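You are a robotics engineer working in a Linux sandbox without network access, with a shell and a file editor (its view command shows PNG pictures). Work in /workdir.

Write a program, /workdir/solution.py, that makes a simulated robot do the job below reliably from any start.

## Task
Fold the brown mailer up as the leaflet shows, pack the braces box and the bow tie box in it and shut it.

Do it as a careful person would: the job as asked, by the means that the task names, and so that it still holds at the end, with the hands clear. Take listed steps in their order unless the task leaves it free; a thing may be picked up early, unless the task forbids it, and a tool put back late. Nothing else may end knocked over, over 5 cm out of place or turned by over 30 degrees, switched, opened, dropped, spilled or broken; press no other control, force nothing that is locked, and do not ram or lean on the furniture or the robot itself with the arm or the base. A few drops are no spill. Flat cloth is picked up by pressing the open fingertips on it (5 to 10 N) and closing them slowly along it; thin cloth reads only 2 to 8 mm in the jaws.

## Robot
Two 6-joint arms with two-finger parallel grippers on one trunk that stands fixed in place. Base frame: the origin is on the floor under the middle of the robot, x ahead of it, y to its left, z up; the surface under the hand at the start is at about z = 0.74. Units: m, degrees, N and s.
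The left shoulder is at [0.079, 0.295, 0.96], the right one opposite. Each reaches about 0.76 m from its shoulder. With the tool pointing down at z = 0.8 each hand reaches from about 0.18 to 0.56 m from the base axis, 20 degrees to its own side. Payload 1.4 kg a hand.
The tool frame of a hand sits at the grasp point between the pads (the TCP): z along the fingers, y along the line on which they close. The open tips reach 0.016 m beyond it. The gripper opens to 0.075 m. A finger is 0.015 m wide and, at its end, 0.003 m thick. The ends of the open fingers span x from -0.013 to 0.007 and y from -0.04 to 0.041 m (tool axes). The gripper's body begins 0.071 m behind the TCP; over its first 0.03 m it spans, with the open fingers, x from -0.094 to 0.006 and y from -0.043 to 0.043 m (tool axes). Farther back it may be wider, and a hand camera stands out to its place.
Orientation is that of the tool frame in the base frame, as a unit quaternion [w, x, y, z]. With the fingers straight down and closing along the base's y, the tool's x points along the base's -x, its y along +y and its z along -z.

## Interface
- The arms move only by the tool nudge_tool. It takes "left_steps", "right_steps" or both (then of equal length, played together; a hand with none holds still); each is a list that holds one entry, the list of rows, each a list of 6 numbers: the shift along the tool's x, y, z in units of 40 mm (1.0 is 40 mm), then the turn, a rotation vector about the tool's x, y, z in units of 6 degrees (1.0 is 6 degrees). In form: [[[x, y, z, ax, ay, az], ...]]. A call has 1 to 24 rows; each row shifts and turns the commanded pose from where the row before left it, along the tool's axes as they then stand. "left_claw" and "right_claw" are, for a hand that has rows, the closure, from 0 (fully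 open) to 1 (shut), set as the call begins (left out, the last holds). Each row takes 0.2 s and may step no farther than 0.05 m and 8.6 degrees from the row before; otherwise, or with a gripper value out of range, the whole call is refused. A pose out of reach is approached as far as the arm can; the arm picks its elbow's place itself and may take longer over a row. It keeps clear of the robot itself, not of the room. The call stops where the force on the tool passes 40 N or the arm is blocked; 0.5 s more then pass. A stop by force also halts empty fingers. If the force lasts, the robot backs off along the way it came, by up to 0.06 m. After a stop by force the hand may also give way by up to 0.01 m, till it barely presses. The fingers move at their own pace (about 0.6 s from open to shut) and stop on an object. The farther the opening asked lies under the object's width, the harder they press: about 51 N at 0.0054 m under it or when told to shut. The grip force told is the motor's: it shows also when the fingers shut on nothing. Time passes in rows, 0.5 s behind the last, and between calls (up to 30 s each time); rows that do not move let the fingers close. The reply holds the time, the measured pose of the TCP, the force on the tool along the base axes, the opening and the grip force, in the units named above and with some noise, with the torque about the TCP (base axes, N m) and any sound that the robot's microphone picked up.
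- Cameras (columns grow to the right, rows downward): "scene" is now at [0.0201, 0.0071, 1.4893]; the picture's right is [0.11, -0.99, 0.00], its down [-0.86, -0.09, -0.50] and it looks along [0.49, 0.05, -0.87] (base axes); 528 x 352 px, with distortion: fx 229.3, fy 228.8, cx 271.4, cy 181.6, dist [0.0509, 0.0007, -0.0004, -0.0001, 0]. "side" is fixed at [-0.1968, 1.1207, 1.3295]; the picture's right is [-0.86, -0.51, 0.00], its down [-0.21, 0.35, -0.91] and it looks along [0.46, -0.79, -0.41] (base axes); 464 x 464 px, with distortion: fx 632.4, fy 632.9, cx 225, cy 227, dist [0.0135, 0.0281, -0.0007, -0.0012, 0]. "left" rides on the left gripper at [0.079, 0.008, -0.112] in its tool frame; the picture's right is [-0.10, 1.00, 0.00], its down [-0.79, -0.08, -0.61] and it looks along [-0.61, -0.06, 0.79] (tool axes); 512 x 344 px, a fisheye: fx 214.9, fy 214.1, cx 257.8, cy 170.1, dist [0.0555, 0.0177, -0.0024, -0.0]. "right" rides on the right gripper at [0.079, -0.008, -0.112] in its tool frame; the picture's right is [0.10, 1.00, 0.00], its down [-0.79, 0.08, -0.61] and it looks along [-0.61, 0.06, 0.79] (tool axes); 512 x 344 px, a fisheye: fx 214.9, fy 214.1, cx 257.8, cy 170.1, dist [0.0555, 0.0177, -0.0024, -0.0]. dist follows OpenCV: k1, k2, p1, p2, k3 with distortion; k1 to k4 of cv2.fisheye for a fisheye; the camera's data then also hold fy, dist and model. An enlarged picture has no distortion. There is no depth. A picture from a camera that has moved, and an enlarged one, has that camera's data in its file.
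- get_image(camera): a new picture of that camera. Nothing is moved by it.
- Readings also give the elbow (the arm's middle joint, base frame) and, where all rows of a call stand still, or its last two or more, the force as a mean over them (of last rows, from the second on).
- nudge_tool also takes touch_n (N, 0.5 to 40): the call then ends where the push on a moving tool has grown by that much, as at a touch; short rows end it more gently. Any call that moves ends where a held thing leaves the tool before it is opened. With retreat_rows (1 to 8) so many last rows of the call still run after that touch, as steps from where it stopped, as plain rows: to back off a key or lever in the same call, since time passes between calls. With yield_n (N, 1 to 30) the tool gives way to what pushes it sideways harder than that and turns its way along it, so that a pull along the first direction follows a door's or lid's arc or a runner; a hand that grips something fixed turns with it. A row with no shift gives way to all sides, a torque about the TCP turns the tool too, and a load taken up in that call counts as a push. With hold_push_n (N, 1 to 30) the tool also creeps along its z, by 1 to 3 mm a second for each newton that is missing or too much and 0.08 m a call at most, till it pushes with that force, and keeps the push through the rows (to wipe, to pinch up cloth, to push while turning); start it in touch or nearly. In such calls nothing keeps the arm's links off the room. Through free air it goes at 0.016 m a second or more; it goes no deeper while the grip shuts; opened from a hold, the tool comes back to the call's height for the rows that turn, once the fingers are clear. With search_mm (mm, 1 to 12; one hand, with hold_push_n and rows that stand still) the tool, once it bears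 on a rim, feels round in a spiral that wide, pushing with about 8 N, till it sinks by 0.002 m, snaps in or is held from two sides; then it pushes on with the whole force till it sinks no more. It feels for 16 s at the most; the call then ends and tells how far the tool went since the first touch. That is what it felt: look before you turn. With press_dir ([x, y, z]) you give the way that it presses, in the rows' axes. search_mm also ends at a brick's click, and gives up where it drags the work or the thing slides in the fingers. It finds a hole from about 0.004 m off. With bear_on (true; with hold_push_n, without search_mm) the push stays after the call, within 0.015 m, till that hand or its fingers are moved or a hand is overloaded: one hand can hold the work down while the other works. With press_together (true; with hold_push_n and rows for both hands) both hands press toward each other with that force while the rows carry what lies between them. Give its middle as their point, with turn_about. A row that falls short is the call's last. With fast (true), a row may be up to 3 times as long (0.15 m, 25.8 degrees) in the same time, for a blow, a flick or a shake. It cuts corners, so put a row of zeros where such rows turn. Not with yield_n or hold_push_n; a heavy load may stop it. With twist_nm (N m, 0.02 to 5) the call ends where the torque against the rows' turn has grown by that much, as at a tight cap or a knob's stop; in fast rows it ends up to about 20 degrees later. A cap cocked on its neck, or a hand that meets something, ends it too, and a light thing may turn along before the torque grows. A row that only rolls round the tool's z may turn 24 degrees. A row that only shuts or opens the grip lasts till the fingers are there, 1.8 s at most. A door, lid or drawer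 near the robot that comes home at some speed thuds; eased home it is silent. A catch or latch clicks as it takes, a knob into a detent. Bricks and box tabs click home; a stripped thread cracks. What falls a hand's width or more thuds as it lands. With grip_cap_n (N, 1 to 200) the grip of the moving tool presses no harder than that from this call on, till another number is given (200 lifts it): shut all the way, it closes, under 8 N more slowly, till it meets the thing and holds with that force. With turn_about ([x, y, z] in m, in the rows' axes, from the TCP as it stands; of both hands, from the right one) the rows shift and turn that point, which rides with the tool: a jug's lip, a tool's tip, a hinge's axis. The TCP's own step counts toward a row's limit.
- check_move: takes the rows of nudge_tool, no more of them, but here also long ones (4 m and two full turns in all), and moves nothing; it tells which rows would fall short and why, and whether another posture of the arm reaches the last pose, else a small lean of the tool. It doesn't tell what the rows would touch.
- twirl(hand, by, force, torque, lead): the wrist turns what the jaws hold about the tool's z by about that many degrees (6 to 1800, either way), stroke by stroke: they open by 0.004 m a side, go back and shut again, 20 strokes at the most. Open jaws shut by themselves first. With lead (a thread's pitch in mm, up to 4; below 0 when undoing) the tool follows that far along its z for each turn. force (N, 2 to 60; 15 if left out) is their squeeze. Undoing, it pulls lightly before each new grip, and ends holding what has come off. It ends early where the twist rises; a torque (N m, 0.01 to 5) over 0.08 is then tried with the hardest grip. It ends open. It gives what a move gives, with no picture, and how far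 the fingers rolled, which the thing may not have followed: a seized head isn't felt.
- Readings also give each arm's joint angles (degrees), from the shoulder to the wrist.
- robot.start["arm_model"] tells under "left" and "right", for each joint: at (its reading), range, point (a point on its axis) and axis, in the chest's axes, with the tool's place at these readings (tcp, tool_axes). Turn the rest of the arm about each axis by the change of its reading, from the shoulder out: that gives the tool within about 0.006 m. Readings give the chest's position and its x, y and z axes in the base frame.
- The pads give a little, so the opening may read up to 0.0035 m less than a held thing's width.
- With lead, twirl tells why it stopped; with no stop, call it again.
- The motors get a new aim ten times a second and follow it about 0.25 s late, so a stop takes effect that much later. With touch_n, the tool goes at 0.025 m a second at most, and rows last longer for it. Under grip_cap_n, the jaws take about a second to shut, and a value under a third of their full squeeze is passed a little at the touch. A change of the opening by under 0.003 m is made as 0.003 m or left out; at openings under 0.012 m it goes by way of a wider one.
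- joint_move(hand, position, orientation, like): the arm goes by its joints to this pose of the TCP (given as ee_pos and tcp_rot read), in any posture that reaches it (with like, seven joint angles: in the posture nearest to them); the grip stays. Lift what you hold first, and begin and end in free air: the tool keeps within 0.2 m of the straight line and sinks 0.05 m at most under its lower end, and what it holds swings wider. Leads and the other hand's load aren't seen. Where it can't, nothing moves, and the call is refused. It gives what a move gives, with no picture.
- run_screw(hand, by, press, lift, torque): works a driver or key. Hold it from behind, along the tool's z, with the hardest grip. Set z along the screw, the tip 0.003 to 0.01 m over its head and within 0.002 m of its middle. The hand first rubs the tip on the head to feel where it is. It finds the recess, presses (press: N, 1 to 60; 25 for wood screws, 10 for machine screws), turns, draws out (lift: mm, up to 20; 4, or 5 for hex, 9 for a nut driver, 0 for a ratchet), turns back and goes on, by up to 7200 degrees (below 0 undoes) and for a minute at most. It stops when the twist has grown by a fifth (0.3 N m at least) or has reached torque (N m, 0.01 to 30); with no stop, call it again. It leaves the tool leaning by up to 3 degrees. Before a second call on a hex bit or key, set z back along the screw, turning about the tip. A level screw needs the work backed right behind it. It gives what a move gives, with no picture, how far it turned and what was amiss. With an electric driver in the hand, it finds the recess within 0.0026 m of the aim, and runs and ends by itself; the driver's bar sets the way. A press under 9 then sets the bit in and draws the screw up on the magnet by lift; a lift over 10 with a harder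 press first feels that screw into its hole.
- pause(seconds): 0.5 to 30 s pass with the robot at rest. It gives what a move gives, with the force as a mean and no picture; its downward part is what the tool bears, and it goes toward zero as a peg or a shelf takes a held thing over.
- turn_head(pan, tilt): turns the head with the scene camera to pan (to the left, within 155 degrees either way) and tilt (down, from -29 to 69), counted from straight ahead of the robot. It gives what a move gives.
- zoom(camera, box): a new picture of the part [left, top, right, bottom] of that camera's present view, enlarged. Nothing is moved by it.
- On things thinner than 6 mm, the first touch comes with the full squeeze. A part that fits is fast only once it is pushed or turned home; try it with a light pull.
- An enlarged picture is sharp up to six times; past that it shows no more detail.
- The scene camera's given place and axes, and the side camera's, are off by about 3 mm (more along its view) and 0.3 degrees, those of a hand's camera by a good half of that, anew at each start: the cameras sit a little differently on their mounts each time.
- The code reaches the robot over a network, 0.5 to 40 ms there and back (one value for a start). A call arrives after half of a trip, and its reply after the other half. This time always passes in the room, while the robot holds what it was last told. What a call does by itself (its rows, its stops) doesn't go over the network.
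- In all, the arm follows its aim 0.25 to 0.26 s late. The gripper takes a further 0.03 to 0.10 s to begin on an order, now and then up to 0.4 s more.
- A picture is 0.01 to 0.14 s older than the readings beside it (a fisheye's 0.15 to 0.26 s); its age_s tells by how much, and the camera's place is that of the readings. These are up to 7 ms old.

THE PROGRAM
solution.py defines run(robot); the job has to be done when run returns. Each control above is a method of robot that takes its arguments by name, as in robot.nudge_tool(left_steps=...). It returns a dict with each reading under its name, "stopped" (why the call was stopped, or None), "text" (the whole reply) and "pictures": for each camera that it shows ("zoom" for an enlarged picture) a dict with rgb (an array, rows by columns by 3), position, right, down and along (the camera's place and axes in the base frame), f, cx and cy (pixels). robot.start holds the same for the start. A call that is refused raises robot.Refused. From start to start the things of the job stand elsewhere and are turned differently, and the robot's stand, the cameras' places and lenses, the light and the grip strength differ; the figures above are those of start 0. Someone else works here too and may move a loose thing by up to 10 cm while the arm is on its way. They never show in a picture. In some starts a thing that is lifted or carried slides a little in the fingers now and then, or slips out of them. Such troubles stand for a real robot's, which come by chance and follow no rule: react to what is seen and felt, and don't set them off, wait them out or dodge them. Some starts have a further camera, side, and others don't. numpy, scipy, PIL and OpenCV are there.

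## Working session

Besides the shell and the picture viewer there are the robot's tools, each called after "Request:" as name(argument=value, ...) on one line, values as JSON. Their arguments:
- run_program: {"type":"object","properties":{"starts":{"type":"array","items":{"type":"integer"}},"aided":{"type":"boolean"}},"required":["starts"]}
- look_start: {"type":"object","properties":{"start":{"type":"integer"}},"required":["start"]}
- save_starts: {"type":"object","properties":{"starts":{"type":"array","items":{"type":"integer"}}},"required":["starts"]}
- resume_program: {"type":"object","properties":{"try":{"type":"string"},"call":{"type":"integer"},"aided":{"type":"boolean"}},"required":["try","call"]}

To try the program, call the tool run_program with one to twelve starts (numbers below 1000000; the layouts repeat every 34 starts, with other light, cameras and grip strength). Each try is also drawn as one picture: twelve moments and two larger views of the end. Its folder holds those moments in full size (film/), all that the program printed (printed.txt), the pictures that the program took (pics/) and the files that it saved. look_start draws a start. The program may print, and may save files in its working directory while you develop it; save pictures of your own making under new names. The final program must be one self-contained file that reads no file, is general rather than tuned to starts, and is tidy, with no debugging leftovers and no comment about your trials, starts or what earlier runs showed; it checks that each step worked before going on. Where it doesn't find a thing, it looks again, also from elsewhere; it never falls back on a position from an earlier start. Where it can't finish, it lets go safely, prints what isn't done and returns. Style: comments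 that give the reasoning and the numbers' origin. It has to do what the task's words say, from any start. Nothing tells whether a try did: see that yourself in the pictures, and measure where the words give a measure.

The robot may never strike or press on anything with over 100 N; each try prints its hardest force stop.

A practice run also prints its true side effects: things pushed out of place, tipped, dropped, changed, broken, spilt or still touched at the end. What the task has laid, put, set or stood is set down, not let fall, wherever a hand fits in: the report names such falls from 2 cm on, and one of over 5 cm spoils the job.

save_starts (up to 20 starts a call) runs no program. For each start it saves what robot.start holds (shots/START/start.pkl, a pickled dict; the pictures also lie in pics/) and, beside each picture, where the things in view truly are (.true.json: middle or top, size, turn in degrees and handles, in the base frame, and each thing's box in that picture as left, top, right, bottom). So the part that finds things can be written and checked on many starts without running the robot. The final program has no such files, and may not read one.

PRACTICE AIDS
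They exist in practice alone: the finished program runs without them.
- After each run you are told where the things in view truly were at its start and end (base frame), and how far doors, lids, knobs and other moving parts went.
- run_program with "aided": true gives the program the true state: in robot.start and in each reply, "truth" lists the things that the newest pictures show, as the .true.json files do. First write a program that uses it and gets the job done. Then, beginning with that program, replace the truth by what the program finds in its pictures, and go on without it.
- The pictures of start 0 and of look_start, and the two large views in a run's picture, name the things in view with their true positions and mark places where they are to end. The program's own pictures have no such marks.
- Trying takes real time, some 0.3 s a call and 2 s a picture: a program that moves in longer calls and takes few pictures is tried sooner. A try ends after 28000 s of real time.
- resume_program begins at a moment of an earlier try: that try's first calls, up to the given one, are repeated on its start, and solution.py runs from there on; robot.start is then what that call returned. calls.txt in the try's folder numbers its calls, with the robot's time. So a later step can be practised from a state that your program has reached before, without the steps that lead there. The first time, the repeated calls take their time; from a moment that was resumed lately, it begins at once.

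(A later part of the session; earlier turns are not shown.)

```bash
cd /workdir && cat src/see.py src/job.py
```

```text
from arm import *
from mailer import *
# ---
def ramp(value, zero, one):
    return np.clip((value - zero) / (one - zero), 0, 1)


class Camera:
    def __init__(self, picture):
        self.rgb, self.model, self.dist = picture["rgb"], picture.get("model"), picture.get("dist")
        self.f = vec(picture["f"], picture.get("fy", picture["f"]))
        self.centre = vec(picture["cx"], picture["cy"])
        self.pose = Pose(1000 * np.asarray(picture["position"]),
                         square_up(np.c_[picture["right"], picture["down"], picture["along"]]))
        smooth = cv2.GaussianBlur(self.rgb.astype(np.float32), (0, 0), 0.7) + 2
        red, self.green, blue = smooth.transpose(2, 0, 1)
        self.green_red, self.blue_red, blue_green = self.green / red, blue / red, blue / self.green
        # Ratios of channels do not change with the light. Green to red is about 0.5 on the table, 0.8 on the
        # card and 1.0 on white; blue to green is 0.7 on the card, 0.9 on white and 1.4 on the blue box.
        reddish = ramp(self.green_red, 0.68, 0.58)
        # Upright card is tinged red by the table, but stays yellower than it: by 0.3 in this measure.
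        yellow = np.log(self.green_red) / 4 - np.log(blue_green)
        card = ramp(yellow - np.average(yellow, weights=reddish + 1e-6), 0.11, 0.21)
        self.table = reddish * (1 - card)
        bright = ramp(self.green / np.average(self.green, weights=self.table + 1e-6), 1.1, 1.5)
        self.looks_like = {"mailer": card, "braces box": (1 - reddish) * (1 - card) * ramp(blue_green, 0.78, 0.85) * bright,
                           "bow tie box": (1 - reddish) * ramp(blue_green, 1.02, 1.15)}

    def project(self, points, pose=None):
        x, y, z = ((pose or self.pose).inv() * np.atleast_2d(points)).T
        d = self.dist
        if self.model == "fisheye":
            r = np.hypot(x, y) + 1e-9
            t = np.arctan2(r, z)
            k = t * np.polyval([d[3], d[2], d[1], d[0], 1], t * t) / r
            u, v = x * k, y * k
        else:
            u, v = x / np.maximum(z, 1), y / np.maximum(z, 1)
            if d is not None:
                r2 = u * u + v * v
                k = np.polyval([d[4], d[1], d[0], 1], r2)
                u, v = (u * k + 2 * d[2] * u * v + d[3] * (r2 + 2 * u * u),
                        v * k + d[2] * (r2 + 2 * v * v) + 2 * d[3] * u * v)
        return self.centre + self.f * np.c_[u, v]

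    def inside(self, uv, border=4):
        return (uv > border).all(-1) & (uv < vec(*self.rgb.shape[1::-1]) - 1 - border).all(-1)

    def sample(self, image, uv):
        return map_coordinates(image, [uv[..., 1], uv[..., 0]], order=1, mode="nearest")

    def cover(self, shape, pose):
        """The share of each pixel that a shape, a list of convex solids, covers at this pose."""
        mask = np.zeros(self.green.shape, np.uint8)
        uv = np.clip(self.project(pose * np.vstack(shape)), -2000, 2000)
        for part in np.split((16 * uv).astype(np.int32), np.cumsum([len(s) for s in shape[:-1]], dtype=int)):
            cv2.fillConvexPoly(mask, cv2.convexHull(part), 255, cv2.LINE_AA, 4)
        return mask.astype(np.float32) / 255

    def plan(self, image, height):
        """The picture laid out on a level plane, on the grid of PLAN."""
        uv = self.project(np.c_[PLAN.reshape(-1, 2), np.full(PLAN[..., 0].size, height)]).reshape(PLAN.shape)
        return self.sample(image, uv) * self.inside(uv, 1)

    def search(self, name, shape):
        """Where a flat thing lies: the place at which most of its top has its colour and most of its rim is table."""
        height, best = TABLE + shape[0][:, 2].max(), (0, None)
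        own, table = self.plan(self.looks_like[name], height), self.plan(self.table, height)
        half = int(max(np.hypot(*s[:, :2].T).max() for s in shape) / GRID) + 7
        own, table = (np.pad(layer, half).astype(np.float32) for layer in (own, table))
        for yaw in range(0, 360 if len(shape) > 1 else 180, 6):
            top = np.zeros((2 * half + 1, 2 * half + 1), np.float32)
            for part in shape:
                cells = np.round((part @ rot(yaw * UP).T)[:, 1::-1] / GRID + half).astype(np.int32)
                cv2.fillConvexPoly(top, cv2.convexHull(cells), 1)
            rim = cv2.dilate(top, np.ones((11, 11))) - cv2.dilate(top, np.ones((3, 3)))
            score = (cv2.matchTemplate(own - table / 4, top / top.sum(), cv2.TM_CCORR).clip(0)
                     * cv2.matchTemplate(table, rim / rim.sum(), cv2.TM_CCORR))
            if score.max() > best[0]:
                best = score.max(), on_table(*PLAN[np.unravel_index(score.argmax(), score.shape)], yaw)
        return best

    def fit(self, name, place, guess, steps):
        """The numbers for which place(numbers), a shape and its pose, covers most of the thing and least table."""
        gain, guess, steps = self.looks_like[name] - self.table, np.array(guess, float), np.array(steps, float)
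        for size in (1, 0.3):
            simplex = size * np.vstack([np.zeros(len(guess)), np.eye(len(guess))])
            result = minimize(lambda x: -np.vdot(gain, self.cover(*place(guess + x * steps))), simplex[0],
                              method="Nelder-Mead", options=dict(initial_simplex=simplex, xatol=0.02, fatol=3))
            guess = guess + result.x * steps
        return guess


GRID = 4
PLAN = np.stack(np.meshgrid(np.arange(100., 900, GRID), np.arange(-800., 800, GRID), indexing="ij"), -1)

# The straight cuts of the blank's right half, front to back, and its floor slots.
CUTS = [[(11, -116.8), (89.8, -116.8)], [(89.8, -114.8), (116, -113), (141, -98.5), (141, -62.5)],
        [(141, -57.7), (154.3, -57.7)], [(154.3, -54), (218, -50.5), (218, -42)], [(218, -16), (218, 16)],
        [(218, 42), (218, 50.5), (154.3, 54)], [(154.3, 57.7), (141, 57.7)],
        [(141, 62.5), (141, 98.5), (116, 113), (91, 114.8)],
        [(95, 122), (110, 132), (122, 146), (133, 165), (133, 201), (82, 219), (82, 227)],
        [(77, 228), (77, 258)], [(55, 280), (0, 280)],
        [(84, 17.7), (84, 41.2)], [(88, 41.2), (88, 17.7)], [(84, -41.2), (84, -17.7)], [(88, -17.7), (88, -41.2)]]


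def outline_samples(spacing=4):
    """Points on the flat blank's upper rim and the rim's direction there (card on the left)."""
    points, directions = [], []
    for cut in CUTS:
        for a, b in zip(np.array(cut[:-1], float), np.array(cut[1:], float)):
            length, d = np.linalg.norm(b - a), unit(b - a)
            for t in np.linspace(2, length - 2, max(2, int(length / spacing))):
                x, y = a + t * d
                points += [(x, y, CARD), (-x, y, CARD)]
                directions += [(d[0], d[1], 0), (d[0], -d[1], 0)]
    return np.array(points), np.array(directions)


def find_rim(cam, uv, normal, reach):
    """Along each normal, the step from brown card to red table: its offset in px, and whether there is one."""
    t = np.arange(-reach - 3, reach + 3.01, 0.5)
    line = uv[:, None] + normal[:, None] * t[:, None]
    g, gr, br = (cam.sample(image, line) for image in (cam.green, cam.green_red, cam.blue_red))
    card = (gr > 0.68) & (gr < 0.97) & (br > 0.35) & (br < 0.8)
    drop = np.zeros_like(g)
    drop[:, 6:-6] = (g[:, 4:-8] - g[:, 8:-4]) / (g[:, 4:-8] + 10) * (
        card[:, :-12] & card[:, 2:-10] & ((gr[:, 12:] < 0.66) | (gr[:, 10:-2] < 0.66) | (g[:, 10:-2] < 0.55 * g[:, 2:-10])))
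    red_beyond = np.cumsum((gr < 0.62)[:, ::-1], 1)[:, ::-1] > 0
    score = drop * red_beyond * np.exp(-0.25 * (t / reach) ** 2)
    i, k = np.arange(len(uv)), np.clip(score.argmax(1), 3, len(t) - 4)
    near = np.arange(-2, 3)
    w = np.maximum([g[i, k + j - 1] - g[i, k + j + 1] for j in near], 0) ** 2
    return t[k] + 0.5 * near @ w / (w.sum(0) + 1e-9), (score.max(1) > 0.1) & cam.inside(uv)


def nudged(pose, x):
    return Pose(pose.p + x[:3], rot(x[3:]) @ pose.R)


def locate_camera(cam, guess, reaches=(24, 16, 10, 6, 4, 3, 3), samples=outline_samples()):
    """The camera's pose in the flat blank's frame, its information matrix and the counts of fitting and found rim points."""
    points, directions = samples
    x, prior = np.zeros(6), np.diag(1 / vec(10, 10, 10, 3.5, 3.5, 3.5) ** 2)
    for reach in reaches:
        pose = nudged(guess, x)
        uv = cam.project(points, pose)
        along = cam.project(points + directions, pose) - uv
        normal = np.c_[-along[:, 1], along[:, 0]] / np.linalg.norm(along, axis=1)[:, None]
        offset, found = find_rim(cam, uv, normal, reach)
        found &= (pose.inv() * points)[:, 2] > 20
        if found.sum() < 20:
            return guess, np.eye(6), 0, 0
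        seen = (uv + normal * offset[:, None])[found]

        def misfit(x):
            return ((cam.project(points[found], nudged(guess, x)) - seen) * normal[found]).sum(1)

        for scale in (0.3, 0.3, 0.15, 0.15):
            r = misfit(x)
            J = np.array([(misfit(x + 0.01 * e) - r) / 0.01 for e in np.eye(6)]).T
            w = 1 / (1 + (r / (scale * reach)) ** 2)
            information = J.T @ (J * w[:, None])
            x = x - np.linalg.solve(information + 0.15 * reach * prior, J.T @ (w * r) + 0.15 * reach * prior @ x)
    return nudged(guess, x), information, int((np.abs(misfit(x)) < 1).sum()), int(found.sum())


class Sight:
    """A hand camera's picture with the posture it was taken in."""

    def __init__(self, arm, picture):
        self.arm, self.cam, self.q, self.torque = arm, Camera(picture), arm.q, arm.weight_torque(arm.q)
        self.on_tool = arm.chain(arm.q)[0].inv() * self.cam.pose
        self.cam.pose = self.camera_pose(arm.error)

    def camera_pose(self, error):
        mount = Pose(self.on_tool.p + error[6:9], rot(error[9:12]) @ self.on_tool.R)
        return self.arm.true_pose(self.q, error, self.torque) * mount

    def match(self, blank):
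        """Fits the flat blank's outline, starting over from turned guesses where the first does not hold."""
        guess, best = blank.inv() * self.camera_pose(self.arm.error), (None, None, 0, 0)
        for x in np.vstack([np.zeros(3), 3 * np.eye(3), -3 * np.eye(3)]):
            best = max(best, locate_camera(self.cam, nudged(guess, np.r_[0, 0, 0, x])), key=lambda fit: fit[2])
            if best[2] > max(100, 0.85 * best[3]):
                self.on_blank = best[0]
                noise = 0.25 * np.linalg.inv(best[1]) + np.diag(vec(.4, .4, .4, .08, .08, .08) ** 2)
                self.weight = np.linalg.cholesky(np.linalg.inv(noise)).T
                return True
        return False

    def misfit(self, error, blank):
        expected = blank.inv() * self.camera_pose(error)
        return self.weight @ np.r_[self.on_blank.p - expected.p, rotvec(self.on_blank.R @ expected.R.T)]


def calibrate(arms, series):
    """Fits both arms' errors to series of pictures, each given as (sights, the blank's rough place then).

    Returns the blank's place in the last series and the mean squared misfit, which is about 1 for a good fit.
    """
    n, start = len(ERROR_MEAN), np.array([(*blank.p[:2], blank.yaw) for _, blank in series])

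    def unpack(x):
        return ({h: ERROR_MEAN + ERROR_SPREAD * x[i * n:i * n + n] for i, h in enumerate(HANDS)},
                [on_table(*place) for place in start + 10 * x[2 * n:].reshape(-1, 3)])

    def misfit(x):
        errors, places = unpack(x)
        return np.concatenate([s.misfit(errors[s.arm.name], place) for (sights, _), place in zip(series, places) for s in sights] + [x])

    x = np.concatenate([(arms[h].error - ERROR_MEAN) / ERROR_SPREAD for h in HANDS] + [np.zeros(start.size)])
    fit = least_squares(misfit, x, method="lm", xtol=1e-3, ftol=1e-3)
    errors, places = unpack(fit.x)
    for h in HANDS:
        arms[h].error = errors[h]
    return places[-1], np.mean(fit.fun ** 2)
from see import *
# ---
SIDE = {"left": -1, "right": 1}  # the sign of each hand's side in the mailer's frame
OTHER = {"left": "right", "right": "left"}
DOWN = np.diag([-1.0, 1.0, -1.0])
BALANCE = Pose((0, 45, 0))  # the point of the flat blank about which it needs least room to turn
# Where a finger may press on the blank's right half, at least 25 mm inside its outline.
FINGER_SPOTS = [(0, -80), (60, -85), (110, -80), (50, 0), (100, 0), (140, 0), (185, 0), (50, 85), (110, 80), (0, 150),
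                (50, 150), (100, 175), (40, 200), (40, 245)]


def plan_cells(points):
    return np.round((points[:, :2] - PLAN[0, 0]) / GRID).astype(np.int32)[:, ::-1].copy()


class Job:
    def __init__(self, robot):
        self.hands, self.folds, self.scene_error, self.goods = Hands(robot), {}, Pose(), {}
        self.arms, self.series = self.hands.arms, []

    def rest(self, *hands):
        for hand in hands or HANDS:
            self.hands.jump(hand, self.leaning(hand, vec(300, -440 * SIDE[hand], 1000), 20))

    def leaning(self, hand, tip, lean):
        """The pose with the finger ends at this place in which the tool leans toward its own shoulder."""
        away = tip - self.arms[hand].points[0]
        R = rot(np.degrees(np.arctan2(away[1], away[0])) * UP) @ rot((0, -lean, 0)) @ DOWN
        return Pose(tip - R @ TIP, R)

    def scene(self, around=None, radius=0):
        """A picture from the head, enlarged to this radius around a point if one is given."""
        if around is None:
            self.wide = cam = Camera(self.hands.call("get_image", camera="scene")["pictures"]["scene"])
        else:
            (u, v), (rows, columns) = self.wide.project(around)[0], self.wide.green.shape
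            r = radius * self.wide.f[0] / np.linalg.norm(around - self.wide.pose.p)
            window = np.clip([u - 1.3 * r, v - r, u + 1.3 * r, v + r], 0, [columns, rows] * 2)
            cam = Camera(self.hands.call("zoom", camera="scene", box=window.tolist())["pictures"]["zoom"])
        cam.pose = self.scene_error * cam.pose
        return cam

    def track(self, *creases):
        """Measures where the mailer is now, and the angles of the creases named."""
        cam = self.scene(self.box * (0, 50, 30), 250)

        def place(x):
            return mailer_shape({**self.folds, **dict(zip(creases, x[3:]))}), on_table(*x[:3])

        guess = [*self.box.p[:2], self.box.yaw] + [self.folds.get(c, 0) for c in creases]
        x = cam.fit("mailer", place, guess, [8, 8, 3] + [10] * len(creases))
        self.box = on_table(*x[:3])
        self.folds.update(zip(creases, x[3:]))
        log('  track', x, T())  # DEV

    def survey(self):
        """Finds the blank, the goods and the free part of the table."""
        self.rest()
        self.hands.call("turn_head", pan=0, tilt=60)
        self.find_blank()
        for name in GOODS:
            self.find_goods(name)
        cam = self.wide
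        things = [cam.cover(mailer_shape({}), self.box)] + [cam.cover(goods_shape(n), p) for n, p in self.goods.items()]
        free = cam.plan(np.maximum(cam.table, cv2.dilate(sum(things), np.ones((7, 7)))), TABLE) > 0.5
        self.free = cv2.morphologyEx(free.astype(np.uint8), cv2.MORPH_OPEN, np.ones((5, 5)))
        x, y = PLAN.transpose(2, 0, 1)
        self.near = np.percentile(np.where(self.free, x, 1000).min(0)[abs(y[0]) < 400], 70)
        self.far = np.percentile(np.where(self.free, x, 0).max(0)[abs(y[0]) < 260], 10)
        log('  near', self.near, 'far', self.far)  # DEV

    def find_blank(self):
        score, self.box = self.scene().search("mailer", mailer_shape({}))
        self.track()

    def find_goods(self, name, cam=None):
        cam, shape = cam or self.scene(), goods_shape(name)
        score, pose = cam.search(name, shape)
        self.goods[name] = on_table(*cam.fit(name, lambda x: (shape, on_table(*x)), [*pose.p[:2], pose.yaw], (6, 6, 4)))
        log('  goods', name, round(score, 2), self.goods[name].p, round(self.goods[name].yaw))  # DEV
        return score > 0.25

    def viewpoints(self, arm, count):
        """Poses over the blank from which the hand's camera sees it, as unlike each other as can be."""
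        found = []
        for dx, dy in ((-60, 60), (40, 60), (-60, -40), (40, -40), (0, 0)):
            for yaw in range(-160, 161, 40):
                for tilt in ((0, 0, 0), (0, 35, 0), (35, 0, 0), (-35, 0, 0), (0, -25, 0)):
                    pose = Pose(self.box.p + (dx, dy * arm.side, 110), rot(yaw * UP) @ DOWN @ rot(tilt))
                    eye, sight = pose * (79, 0, -112), pose.R @ (-0.61, 0, 0.79)
                    spot = eye + sight * (TABLE - eye[2]) / min(sight[2], -0.01)
                    if sight[2] < -0.55 and np.linalg.norm(spot - self.box * (0, 30, 0)) < 120 and (pose * (-44, 0, -190))[0] > 240:
                        q, miss = arm.joints_for(pose, arm.first_guess(pose))
                        if miss < 1 and arm.margin(q) > 8:
                            found.append((q, pose))
        spread = np.array([q for q, _ in found]) * (2, 2, 2, 1, 1, 0.5)
        chosen = [np.linalg.norm(spread - spread.mean(0), axis=1).argmin()]
        while len(chosen) < count:
            chosen.append(np.linalg.norm(spread[:, None] - spread[chosen], axis=2).min(1).argmax())
        return [found[i][1] for i in sorted(chosen, key=lambda i: found[i][0][5])]

    def calibrate(self):
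        """Measures the arms' errors with the flat blank as the target, and ties the head's camera to them."""
        for _ in range(3):
            sights, before = [], self.box
            for hand, arm in self.arms.items():
                for pose in self.viewpoints(arm, 8):
                    self.hands.jump(hand, pose)
                    sight = self.hand_view(hand)
                    if sight.match(self.box):
                        sights.append(sight)
                self.rest(hand)
            self.find_blank()
            log('  sights', [sum(s.arm is arm for s in sights) for arm in self.arms.values()])  # DEV
            if self.lies_at(before, 4, 1.5) and all(sum(s.arm is arm for s in sights) >= 4 for arm in self.arms.values()):
                break
        else:
            raise Stopped("the hands' cameras did not get a steady view of the blank")
        self.series.append((sights, self.box))
        box, misfit = calibrate(self.arms, self.series)
        log('  cal', round(misfit, 2), box.p, box.yaw, T())  # DEV
        shift, self.box = box * self.box.inv(), box
        self.scene_error, self.goods = shift * self.scene_error, {n: shift * p for n, p in self.goods.items()}
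        self.rest()

    def lies_at(self, goal, distance=12, angle=4):
        off = goal.inv() * self.box
        return np.hypot(*off.p[:2]) < distance and abs(off.yaw) < angle

    def way(self, hand, point, tilt=0, lean=0, yaw=0, roll=0, push=(0, 0, 0), finger=0):
        """A waypoint in the mailer's frame, given for the right hand and mirrored for the left.

        The tool stands on the point with its camera toward the robot. It then rolls about itself, leans toward the
        robot, tilts toward its own side and swings round toward the robot by yaw. finger is how far outward of the
        middle of the jaws the spot lies that is put on the point.
        """
        s = SIDE[hand]
        R = self.box.R @ rot(-s * yaw * UP) @ rot((0, s * tilt, 0)) @ rot((lean, 0, 0)) @ axes(-UP, (s * sin(roll), -cos(roll), 0))
        tip = self.box * (vec(*point) * (s, 1, 1))
        return Pose(tip - R @ (TIP - (0, s * finger, 0)), R), self.box.R @ (vec(*push) * (s, 1, 1))

    def staging(self, hand, pose, back, up, out):
        """Poses in free air: behind and above this one, moved ahead or back to where the arm is most at ease, then outward."""
        poses = [(pose * Pose((0, 0, -back))).shifted((ahead, 0, up)) for ahead in (0, up / 2, -up / 2)]
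        above = max(poses, key=lambda p: min(self.arms[hand].ease(p), 20))
        return [above] + [above.shifted((0, -out * SIDE[hand], 0))] * (out > 0)

    def approach(self, hand, way, gap=0, back=50, up=60, out=0):
        """Brings a hand from its rest to a waypoint, from behind and above."""
        *nearer, first = self.staging(hand, way[0], back, up, out)
        if abs(self.arms[hand].gap - gap) > 20:
            self.go(hand, self.arms[hand].aim, gap=gap, grip_cap_n=200)
        self.hands.jump(hand, first)
        self.go(hand, *nearer, way[0] * Pose((0, 0, -10)), way, gap=gap, grip_cap_n=200)

    def withdraw(self, hand, back=50, up=60, out=0, **options):
        pose = self.arms[hand].aim
        self.go(hand, pose, pose * Pose((0, 0, -back)), *self.staging(hand, pose, back, up, out), **options)
        self.rest(hand)

    def go(self, hand, *ways, gap=None, **options):
        return self.hands.move({hand: list(ways)}, gaps={} if gap is None else {hand: gap}, **options)

    def hand_view(self, hand):
        self.hands.call("pause", seconds=0.5)
        return Sight(self.arms[hand], self.hands.call("get_image", camera=hand)["pictures"][hand])

    # ---- Sliding things about

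    def slide(self, strokes):
        """Presses the finger ends on the first of their points and draws them through the others.

        Card grips the fingers no better than it grips the table (both about 0.45), so it follows them only by
        some 70 percent, and pressing harder than 7 N merely jams the leaning tool.
        """
        def way(hand, point, lift=0, push=(0, 0, 0)):
            reach = np.linalg.norm((point - self.arms[hand].points[0])[:2])
            return self.leaning(hand, point + lift * UP, np.interp(reach, (510, 620), (25, 45))), vec(*push)

        for hand, points in strokes.items():
            self.hands.jump(hand, way(hand, points[0], 110)[0])
        self.hands.move({h: way(h, p[0], 12) for h, p in strokes.items()}, gaps=dict.fromkeys(strokes, 0))
        self.hands.move({h: [way(h, p[0]), way(h, p[0], 0, -6 * UP)]
                         + [way(h, b, 0, 6 * (0.45 * unit(b - a + 1e-6) - UP)) for a, b in zip(p, p[1:])]
                         for h, p in strokes.items()}, step=10)
        self.hands.move({h: [self.arms[h].pose.shifted(z * UP) for z in (15, 110)] for h in strokes}, step=40)
        self.rest(*strokes)

    def can_slide(self, hand, points):
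        """Which of these paths (paths by points by 3) a hand can follow with its tool leaning by 25 degrees."""
        away = (points - self.arms[hand].points[0])[..., :2]
        reach = np.linalg.norm(away, axis=-1)
        camera_x = points[..., 0] - 150 * away[..., 0] / reach
        return ((reach > 240) & (reach < 535) & (camera_x > 185) & (points[..., 0] > self.near + 15)).all(-1)

    def blank_strokes(self, goal):
        """The two fingers' paths that bring the blank farthest toward the goal."""
        spots = np.array([(s * x, y, CARD) for x, y in FINGER_SPOTS for s in (1, -1)])
        here, there = self.box * BALANCE, goal * BALANCE
        best = 0, None
        for share in (1.35, 1, 0.7, 0.5, 0.35, 0.2):
            paths = np.stack([here.towards(there, t) * BALANCE.inv() * spots for t in np.linspace(0, share, 7)], 1)
            left, right = paths[self.can_slide("left", paths)], paths[self.can_slide("right", paths)]
            apart = left[:, None] - right
            span = np.linalg.norm(apart[:, :, 0], axis=-1)
            score = share * np.minimum(span, 330) * (apart[..., 1].min(-1) > 150)
            if score.size and score.max() > best[0]:
                i, j = np.unravel_index(score.argmax(), score.shape)
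                best = score.max(), {"left": left[i], "right": right[j]}
        if best[1]:
            return best[1]
        paths = np.stack([here.shifted(t * (there.p - here.p)) * BALANCE.inv() * spots for t in np.linspace(0, 1, 4)], 1)
        for hand in HANDS:
            for path in sorted(paths[self.can_slide(hand, paths)], key=lambda p: np.linalg.norm(p[0] - here.p)):
                return {hand: path}
        raise Stopped("the blank lies out of reach")

    def work_place(self):
        """Lid away from the robot, as near as the hands allow and with the tuck flap short of the leaflet."""
        return on_table(np.clip(self.far - 300, 350, 375), 0, -90)

    def place_blank(self):
        goal = self.work_place()
        for _ in range(16):
            if self.lies_at(goal):
                return
            self.slide(self.blank_strokes(goal))
            self.find_blank()
        raise Stopped("the blank could not be slid to the working place")

    # ---- Carrying the goods

    def plan_carry(self, name, routes):
        """The easiest (hand, grasp in the box's frame, route) for the first route, a list of the box's poses, that has a fair one."""
        pose = self.goods[name]
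        grasps = []
        for hand, arm in self.arms.items():
            for flip in (0, 180):
                for lean in (15, 0, 28, -15, 38, -28):
                    R = rot(flip * UP) @ rot((0, -lean, 0)) @ DOWN
                    grasp = Pose(5 * UP - R @ TIP, R)
                    ease = min(arm.ease((pose * grasp).shifted(z * UP)) for z in (0, 80))
                    if ease > 3:
                        grasps.append((min(ease, 15), lean, hand, grasp))
        for route in routes:
            rated = []
            for turned in (route, [stop * Pose(R=rot(180 * UP)) for stop in route]):
                stops = [pose.towards(turned[0], t) for t in (0.25, 0.5, 0.75)] + turned
                rated += [(min(ease, *[self.arms[hand].ease(stop * grasp) for stop in stops]) - abs(lean - 15) / 20, hand, grasp, turned)
                          for ease, lean, hand, grasp in grasps]
            best = max(rated, key=lambda r: r[0], default=[0])
            if best[0] > 1:
                return best[1:]

    def pick(self, name, routes):
        for _ in range(5):
            plan = self.plan_carry(name, routes)
            if not plan:
                self.draw_nearer(name)
                continue
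            hand, grasp, _ = plan
            before = self.goods[name]
            self.hands.jump(hand, (before * grasp).shifted(80 * UP))
            self.go(hand, self.arms[hand].aim, gap=75)
            seen = self.find_goods(name, self.hand_view(hand).cam)
            off = before.inv() * self.goods[name]
            if abs(wrap(off.yaw)) > 90:
                off = off * Pose(R=rot(180 * UP))
            if seen and np.linalg.norm(off.p) < 15 and abs(off.yaw) < 10:
                pose = before * off * grasp
                self.go(hand, pose.shifted(25 * UP))
                self.go(hand, pose, step=6, touch_n=10)
                self.go(hand, self.arms[hand].aim, gap=0, grip_cap_n=20)
                log('  gap', self.arms[hand].gap)  # DEV
                if self.holds(hand, name):
                    return plan
                self.go(hand, self.arms[hand].aim, gap=75)
                self.go(hand, pose.shifted(80 * UP))
            self.rest(hand)
            self.find_goods(name)
        raise Stopped(f"the {name} could not be picked up")

    def draw_nearer(self, name):
        top = self.goods[name] * (0, 0, GOODS[name][2])
        hand = "left" if top[1] > 0 else "right"
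        way = vec(420, -370 * SIDE[hand], top[2]) - top
        self.slide({hand: [top, top + unit(way) * min(110, np.linalg.norm(way))]})
        self.find_goods(name)

    def holds(self, hand, name):
        return abs(self.arms[hand].gap - GOODS[name][1] + 1.5) < 5

    def parking_spots(self, name):
        """Places for a box beside the work, clear of the blank's way there and of the other box, nearest first."""
        goal = self.work_place()
        taken = (self.free == 0).astype(np.uint8)
        taken[(abs(PLAN[..., 1]) < 310) & (PLAN[..., 0] < goal.p[0] + 300)] = 1
        solids = [(self.box * BALANCE).towards(goal * BALANCE, t) * BALANCE.inv() * plate
                  for t in np.linspace(0, 1, 12) for plate in PLATES.values()]
        for solid in solids + [p * goods_shape(n)[0] for n, p in self.goods.items() if n != name]:
            cv2.fillConvexPoly(taken, cv2.convexHull(plan_cells(solid)), 1)
        room = GRID * cv2.distanceTransform(1 - taken, cv2.DIST_L2, 5)

        def clearance(pose):
            cells = plan_cells(pose * goods_shape(name)[0])
            return room[cells[:, 1].clip(0, len(room) - 1), cells[:, 0].clip(0, room.shape[1] - 1)].min()

        here = self.goods[name]
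        if clearance(here) > 20:
            return []
        spots = [on_table(x, y, 0) for x in range(310, 500, 30) for y in range(-560, 561, 15)]
        spots.sort(key=lambda p: np.linalg.norm(p.p - here.p) + 20 * max(0, 35 - clearance(p)))
        return spots[:12]

    def carry(self, hand, name, *ways, **options):
        """Moves a box in the jaws; false where it was lost or met something."""
        return not self.go(hand, *ways, carrying=True, **options)["stopped"] and self.holds(hand, name)

    def park(self, name):
        for _ in range(4):
            spots = self.parking_spots(name)
            if not spots:
                return
            hand, grasp, (_, target) = self.pick(name, [[spot.shifted(80 * UP), spot] for spot in spots])
            arm = self.arms[hand]
            if self.carry(hand, name, arm.aim.shifted(14 * UP), (target * grasp).shifted(14 * UP), step=20):
                self.go(hand, (target * grasp, -2 * UP), step=5)
            elif self.holds(hand, name):
                self.go(hand, arm.aim.shifted(-30 * UP), step=5, touch_n=6)
            self.go(hand, arm.aim, gap=75)
            self.go(hand, arm.aim.shifted(80 * UP))
            self.rest(hand)
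            self.find_goods(name)
        raise Stopped(f"the {name} could not be put out of the way")
```

```bash
cd /workdir && cat src/fold.py
```

```text
from job import *
# ---
def on_panel(panel, point, folds):
    """Where a point of the flat blank's right half lies at these crease angles."""
    return panel_poses(folds)[panel] * point


class Folder(Job):
    def hold(self, hand, point, tilt, lean, roll=92, gap=0, force=28, height=CARD):
        """Presses the card on the table with the finger ends."""
        def way(z, force=0):
            return self.way(hand, (*point, height + z), tilt, lean, roll=roll, push=-force * UP)

        self.approach(hand, way(12), gap, back=113 - height, up=20)
        self.go(hand, way(0), way(-2, force), step=5)
        log('  hold', self.finger_place(hand), self.arms[hand].force)  # DEV

    def release(self, hand):
        self.withdraw(hand, back=max(50, 860 - self.arms[hand].pose.p[2]), up=20)

    def wait(self, seconds):
        self.hands.call("pause", seconds=seconds)

    def finger_place(self, hand, finger=0):
        """Where the finger ends are in the mailer's frame, mirrored for the left hand; finger as in way."""
        s = SIDE[hand]
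        return self.box.inv() * (self.arms[hand].pose * (TIP - (0, s * finger, 0))) * (s, 1, 1)

    def on_flap(self, hand, outer, bend, depth=28, lean=15, y=0):
        """The waypoint with a side flap's inner wall between the jaws, its outer wall raised and its top bent so far."""
        folds = {"right outer wall": outer, "right wall top": bend - min(bend / 2, 12), "right inner wall": min(bend / 2, 12)}
        return self.way(hand, on_panel("right inner wall", (217 - depth, y, CARD / 2), folds), 90 - outer - bend, lean)

    def scoop_side(self, hand):
        """Gets the edge of a side flap that lies flat between the jaws."""
        def edge(out, z, tilt=8, push=0, down=0):
            return self.way(hand, origin + (out, 0, z), tilt, 15 * ramp(tilt, 10, 55), push=(-push, 0, -down), finger=30)

        origin = vec(217, 0, 0)
        self.approach(hand, edge(12, 15), gap=60)
        self.go(hand, edge(12, -6), step=4)
        origin[2] = self.finger_place(hand, 30)[2]
        for lift in range(2):
            self.go(hand, edge(8, 0, down=1.5), edge(-3, 0, push=4, down=1.5), step=2)
            origin[0] = self.finger_place(hand, 30)[0]
            self.go(hand, edge(0, 0, push=4.5), edge(-2, 26, 3, 4), step=3)
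            log('  lifted', origin, T('ro', 'rt', 'ri', 'lo', 'lt', 'li'))  # DEV
            if not lift:
                self.go(hand, edge(0, 3, push=3), edge(8, 0), step=3)
        self.go(hand, edge(-4, 26, 30, 4), edge(-11, 26, 45, 2), edge(-28, 22, 55), step=4, turn=4)

    def pinch_side(self, hand, **grip):
        name = hand + " wall top"
        if self.folds.get(name, 0) < 5:
            self.scoop_side(hand)
        else:
            self.approach(hand, self.way(hand, (232, 0, 4), 55, 15, finger=30), gap=60)
            self.go(hand, self.way(hand, (189, 0, 4), 55, 15, finger=30), step=8)
        self.go(hand, self.on_flap(hand, 8, 27, **grip), gap=14, step=8)
        self.go(hand, self.on_flap(hand, 8, 27, **grip), gap=0, grip_cap_n=200)
        log('  pinched', self.arms[hand].gap, T('ro', 'rt', 'ri', 'lo', 'lt', 'li'))  # DEV

    def cock_side(self, hand):
        self.release(OTHER[hand])
        self.hold(OTHER[hand], (-132, 0), 40, 5)
        self.go(hand, *[self.on_flap(hand, 7, b) for b in (35, 50, 65)], step=8)
        self.wait(2)
        log('  cocked', T('ro', 'rt', 'ri', 'lo', 'lt', 'li'))  # DEV
        self.go(hand, *[self.on_flap(hand, 0, b) for b in (55, 35)], step=8)
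        self.folds[hand + " wall top"] = 27

    def let_go_side(self, hand):
        self.go(hand, self.arms[hand].aim, gap=10)
        self.go(hand, self.on_flap(hand, 0, 30))
        self.go(hand, self.on_flap(hand, 0, 30), gap=24)
        self.withdraw(hand)

    def start_wall(self, wall):
        """The left hand keeps the wall on the table while the right tips the floor up by its side flap."""
        s = 1 if wall == "back" else -1
        grip = self.on_flap("right", 0, 38, lean=8 + 22 * s, y=10)[0]

        def tipped(*angles):
            return [turn_about(self.box * (0, s * 56.5, CARD / 2), self.box.R @ (-s * a, 0, 0)) * grip for a in angles]

        self.go("right", grip, gap=14)
        if wall == "front":
            self.release("left")
        self.hold("left", (-10, s * 76), 20, 3)
        self.go("right", grip, gap=0)
        self.go("right", *tipped(*range(8, 65, 8)), step=10)
        self.wait(4)
        snap('s_tip_' + wall)  # DEV
        log('  tipped', T('F', 'B', 'lid', 'ro', 'rt', 'ri'))  # DEV
        self.go("right", *tipped(50, 38, 26), step=15)
        self.release("left")
        self.go("right", *tipped(12, 0), step=10)
        self.folds[wall] = 26
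        log('  set', T('F', 'B', 'lid', 'ro', 'rt', 'ri'))  # DEV

    def start_walls(self):
        self.hold("left", (25, 5), 20, 3)
        self.pinch_side("right")
        self.cock_side("right")
        self.start_wall("front")
        self.start_wall("back")
        self.let_go_side("right")
        log('  free', T('F', 'B'))  # DEV

    def carry_blank(self, goal):
        self.pinch_side("right")
        grip = self.on_flap("right", 0, 35)[0]
        end = goal * self.box.inv() * grip
        self.go("right", grip.shifted(4 * UP), end.shifted(4 * UP), end, step=10, turn=2)
        self.box = goal
        self.let_go_side("right")
        self.track()

    def fold_back(self):
        def behind(angle, force=0, out=0, radius=None):
            t, folds = ramp(angle, 32, 136), {"back": angle, "lid": 12 * ramp(angle, 30, 55) * (force > 0) * (radius is None)}
            push = rot((min(angle + 20, 168), 0, 0)) @ (force * UP)
            spot = on_panel("lid", (62 + out, 56.5 + (radius or 175 - 62 * t), -4), folds)
            return self.way("left", spot, 62 - 14 * t - out / 8, yaw=14 - 39 * t + out / 5, roll=20 * t - 20, push=push)

        start = self.folds["back"] - 8
        self.hold("right", (148, -5), 48, 0, gap=70)
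        self.approach("left", behind(start, out=45))
        self.go("left", behind(start), *[behind(a, 2 + 2 * ramp(a, 100, 137)) for a in np.linspace(start + 8, 137, 12)], step=12)
        self.go("left", behind(132, 4, radius=80), behind(134, 7, radius=46), behind(145, 14, radius=46), behind(153, 22, radius=46), step=8)
        self.wait(8)
        snap('s_back2')  # DEV
        log('  bent', T('B', 'lid', 'lw', 'rw', 'rbe', 'ro'))  # DEV
        self.go("left", behind(135, radius=46), *[behind(a) for a in (115, 100, 85, 75)], behind(75, out=85), step=20)
        self.withdraw("left")
        self.release("right")
        self.folds.update({"back": 89, "left back ear": -22, "right back ear": -22})
        self.track()
        log('  set', T('F', 'B', 'lid', 'lw', 'rw', 'rbe'))  # DEV

    def fold_front(self):
        def behind(angle, force=0, radius=46):
            t = ramp(angle, 30, 137)
            spot = on_panel("front", (64, -56.5 - radius, -3), {"front": angle})
            return self.way("left", spot, 42 + 19 * t, yaw=55 - 25 * t, roll=140 - 135 * t, push=rot((-angle - 15, 0, 0)) @ (force * UP))

        self.hold("right", (8, 25), 22, 16, 105)
        self.approach("left", behind(8, radius=62), back=20, up=80)
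        self.go("left", behind(8, radius=50), *[behind(a, 5 * ramp(a, 10, 40) + 2 * ramp(a, 100, 137)) for a in np.linspace(15, 137, 12)],
                behind(145, 14), behind(153, 22), step=6)
        self.wait(8)
        snap('s_front')  # DEV
        log('  bent', T('F', 'lfe', 'rfe'))  # DEV
        self.go("left", *[behind(a) for a in (135, 115, 95, 78)], step=15)
        self.withdraw("left", back=10, up=80)
        self.release("right")
        self.folds.update({"front": 89, "left front ear": -22, "right front ear": -22})
        self.track()
        snap('s_front2')  # DEV
        log('  set', T('F', 'B', 'lid', 'lfe', 'rfe'))  # DEV

    def fold_ear(self, hand, wall):
        ear, s = f"right {wall} ear", 1 if wall == "back" else -1
        first, last = {"front": ((41, 80, 12), (60, 10, 19)), "back": ((52, -20, 20), (57, 32, 0))}[wall]

        def behind(angle, force=0, out=0):
            frame = panel_poses({wall: self.folds[wall] + force, ear: angle})[ear]
            tilt, yaw, roll = first + (vec(*last) - first) * ramp(angle, 0, 135)
            return self.way(hand, frame * (89.8 + 37, s * (56.5 + 17), -3) + (out, 0, 0), tilt, 0, yaw, roll, frame.R @ (force * UP))

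        self.approach(hand, behind(-45, out=32), back=25, up=50)
        self.go(hand, behind(-45), *[behind(a, 3.5 * ramp(a, -20, 10)) for a in np.linspace(-20, 142, 11)], step=8)
        self.wait(7)
        log('  bent', T(hand[0] + wall[0] + 'e', 'F', 'B'))  # DEV
        self.go(hand, *[behind(a) for a in (115, 90, 65)], step=12)
        self.withdraw(hand, back=40, up=50)
        self.folds[f"{hand} {wall} ear"], self.folds[wall] = 84, 81

    def straighten(self, hand, wall):
        """Pushing an ear past square has leant its wall outward, where the crease's friction keeps it."""
        s, stance, back = {"front": (-1, (48, 0, 85, 30), 20), "back": (1, (68, 0, -10, 10), 60)}[wall]

        def behind(angle, out=0, force=0):
            frame = panel_poses({wall: angle})[wall]
            return self.way(hand, frame * (76 + out, s * (56.5 + 41), -5), *stance, frame.R @ (force * UP))

        self.approach(hand, behind(60, 25), back=back, up=55 - back / 2)
        self.go(hand, behind(60), behind(80, 0, 1), behind(95, 0, 3), step=6)
        log('  pushed', T('F', 'B'))  # DEV
        self.go(hand, behind(70), behind(70, 25), step=12)
        self.withdraw(hand, back=back, up=55 - back / 2)
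        self.folds[wall] = 89

    def fold_ears(self, wall):
        for hand in HANDS:
            self.hold(OTHER[hand], (20, 32), 14, 24)
            self.fold_ear(hand, wall)
            if hand == "right":
                self.straighten(hand, wall)
            self.release(OTHER[hand])
        self.track()
        snap('s_ears' + wall)  # DEV
        log('  set', T('F', 'B', 'lfe', 'rfe', 'lbe', 'rbe', 'lw', 'rw'))  # DEV

    def raise_side(self, hand):
        grip = dict(lean=30, y=-12)
        if hand == "right":
            self.hold("left", (28, 28), 32, 20)
        else:
            self.grip_side("right", 21, 33)
        self.pinch_side(hand, **grip)
        self.go(hand, *[self.on_flap(hand, a, 30 - a / 4.5, **grip) for a in range(20, 81, 12)], step=10)
        self.wait(4)
        log('  raised', T(*[hand[0] + k for k in ('o', 't', 'i', 'fe', 'be')], 'F', 'B'))  # DEV
        bend = self.folds.get(hand + " wall top", 0)
        self.go(hand, *[self.on_flap(hand, a, bend, **grip) for a in (60, 42)], step=12)
        self.go(hand, self.arms[hand].aim, gap=20)
        self.go(hand, self.on_flap(hand, 42, bend, depth=-25, **grip), step=15)
        log('  let go', T(*[hand[0] + k for k in ('o', 't', 'i', 'fe', 'be')], 'F', 'B'))  # DEV
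        self.folds[hand + " outer wall"] = 42

    def roll_side(self, hand):
        def spot(outer, bend, radius, off=0):
            top = min(bend * 0.9, 92)
            frame = panel_poses({"right outer wall": outer, "right wall top": top, "right inner wall": bend - top})["right inner wall"]
            return frame * (161.1 + radius, 0, -off), frame.R @ UP

        def over(outer, bend, radius, gap, off=0, force=0):
            point, inward = spot(outer, bend, radius, off)
            tilt = np.interp(outer + bend, (40, 80, 180, 250), (56, 33, 20, 0))
            return self.way(hand, point, tilt, 33, push=force * inward, finger=-gap / 2)

        outer, bend = self.folds[hand + " outer wall"], self.folds.get(hand + " wall top", 0)
        self.go(hand, over(outer, bend, 84, 20, 26), over(outer, bend, 32, 20, 18), over(55, 28, 32, 20, 3, 3), gap=20, step=12)
        self.go(hand, *[over(o, b, 32, 62, 3, 3) for o, b in ((72, 34), (90, 40), (90, 55), (90, 72))], over(90, 90, 38, 62, 0, 4),
                gap=62, step=8)
        for bend in (100, 112, 124, 136, 148, 160):
            gap = 97 - spot(90, bend, 42)[0][0]
            self.go(hand, over(90, bend, 42, gap, 0, 3 * ramp(bend, 170, 100)), gap=gap, step=5)
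        log('  rolled', T(*[hand[0] + k for k in ('o', 't', 'i', 'fe', 'be')], 'F', 'B'))  # DEV

    def lock_side(self, hand):
        k = [hand[0] + k for k in ('o', 't', 'i')]  # DEV
        clicks = self.hands.clicks
        for gap in (25, 20, 16):
            self.go(hand, self.way(hand, (96 - gap / 2, 0, 26), 0, 33), gap=gap, step=5)
        for force in (13, 18, 10, 25):
            self.go(hand, self.on_side_wall(hand, 28), gap=12.5, step=5)
            self.go(hand, self.on_side_wall(hand, 28), gap=0, grip_cap_n=force)
            self.wait(1)
            log('  squeezed', force, self.arms[hand].gap, self.finger_place(hand), A(*k))  # DEV
            self.go(hand, self.on_side_wall(hand, 12, force / 2), step=2)
            log('  dragged', self.arms[hand].gap, self.finger_place(hand), A(*k))  # DEV
            self.go(hand, self.arms[hand].aim, gap=14)
            if self.hands.clicks > clicks:
                break
        else:
            raise Stopped(f"the {hand} wall's tabs did not click home")
        self.let_go_wall(hand)
        log('  away', T(*k))  # DEV
        self.folds.update({f"{hand} {name}": 90 for name in ("outer wall", "wall top", "inner wall", "front ear", "back ear")})
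        if hand == "left":
            self.let_go_wall("right")
        else:
            self.release("left")
        self.track()
        log('  set', A(*k), T('F', 'B'))  # DEV

    def on_side_wall(self, hand, height=21, force=0, y=0, lean=33):
        return self.way(hand, (90.5, y, height), 0, lean, push=-force * UP)

    def grip_side(self, hand, height=42, lean=48):
        self.approach(hand, self.on_side_wall(hand, height, 0, -14, lean), gap=30, back=25, up=45, out=60)
        self.go(hand, self.arms[hand].aim, gap=0, grip_cap_n=200)
        self.go(hand, self.on_side_wall(hand, height, 15, -14, lean))
        log('  grip', self.arms[hand].gap, self.finger_place(hand), T())  # DEV

    def let_go_wall(self, hand):
        self.go(hand, self.arms[hand].aim)
        self.go(hand, self.arms[hand].aim, gap=30)
        self.withdraw(hand, back=25, up=45, out=60)

    def fold_wing(self, hand):
        def behind(angle, force=0, out=0, gap=60):
            """The near finger behind the wing; the far one ends up behind the lid."""
            lid = self.folds.get("lid", 0) + np.interp(angle, (0, 30, 90, 127, 140), (0, 7, 2, -4, 0)) * (force > 0)
            frame = panel_poses({"back": 89, "lid": lid, "right wing": angle})["right wing"]
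            pose, push = self.way(hand, frame * (82 + 36, 117.5 + 45, -2) + (out, 0, 0), 59, 0, -3, -90, frame.R @ (force * UP))
            return pose.shifted(self.box.R @ (0, gap / 2, 0)), push

        k = ('B', 'lid', 'tuck', hand[0] + 'w')  # DEV
        self.grip_side(OTHER[hand])
        self.approach(hand, behind(-25, out=35), gap=60, back=30, up=15)
        self.go(hand, behind(-25), *[behind(a, 1 + 3 * ramp(a, 0, 20)) for a in np.linspace(0, 127, 9)], step=8)
        log('  pushed', T(*k))  # DEV
        for angle, gap in ((137, 42), (147, 29), (160, 14)):
            self.go(hand, behind(angle, 2, gap=gap), gap=gap, step=5)
            log('  ', gap, self.arms[hand].gap, self.finger_place(hand), T(*k))  # DEV
        self.wait(7)
        snap('s_wing' + hand, P=(0, 80, 80))  # DEV
        log('  bent', T(*k))  # DEV
        self.go(hand, behind(127), *[behind(a) for a in (100, 70)], gap=60, step=12)
        self.folds[hand + " wing"] = 94
        self.withdraw(hand, back=60, up=20)
        self.let_go_wall(OTHER[hand])
        self.track()
        log('  set', T(*k))  # DEV

    def fold_tuck(self):
        def pinch(lid, tuck):
            frame = self.box * panel_poses({"back": 89, "lid": lid, "tuck": tuck})["tuck"]
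            R = frame.R @ axes((-cos(54), -sin(54), 0), (sin(54), -cos(54), 0))
            return Pose(frame * (10, 227.2 + 33, CARD / 2) - R @ TIP, R)

        self.grip_side("left")
        self.approach("right", (pinch(0, 0), np.zeros(3)), gap=40, back=60, up=20)
        self.go("right", pinch(0, 0), gap=0, grip_cap_n=200)
        log('  pinched', self.arms["right"].gap, T('B', 'lid', 'tuck'))  # DEV
        self.go("right", *[pinch(-80 * ramp(a, 0, 110), a) for a in np.linspace(12, 146, 12)], step=10)
        log('  bent', T('B', 'lid', 'tuck', 'rw', 'lw'))  # DEV
        self.wait(7)
        snap('s_tuck', P=(0, 80, 80))  # DEV
        log('  bent', T('B', 'lid', 'tuck', 'rw', 'lw'))  # DEV
        self.go("right", pinch(-70, 125), pinch(-58, 105), pinch(-45, 85), step=10)
        self.go("right", pinch(-45, 85), gap=24)
        self.folds.update(lid=-45, tuck=85)
        self.withdraw("right", back=60, up=20)
        self.let_go_wall("left")
        self.track()
        log('  set', T('B', 'lid', 'tuck', 'rw', 'lw'))  # DEV

    def carry_box(self, goal):
        self.grip_side("right")
        grip = self.on_side_wall("right", 42, 0, -14, 48)[0]
        end = goal * self.box.inv() * grip
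        self.go("right", grip, grip.shifted(3 * UP), end.shifted(3 * UP), end, step=10, turn=2)
        self.box = goal
        self.let_go_wall("right")
        self.track()
```

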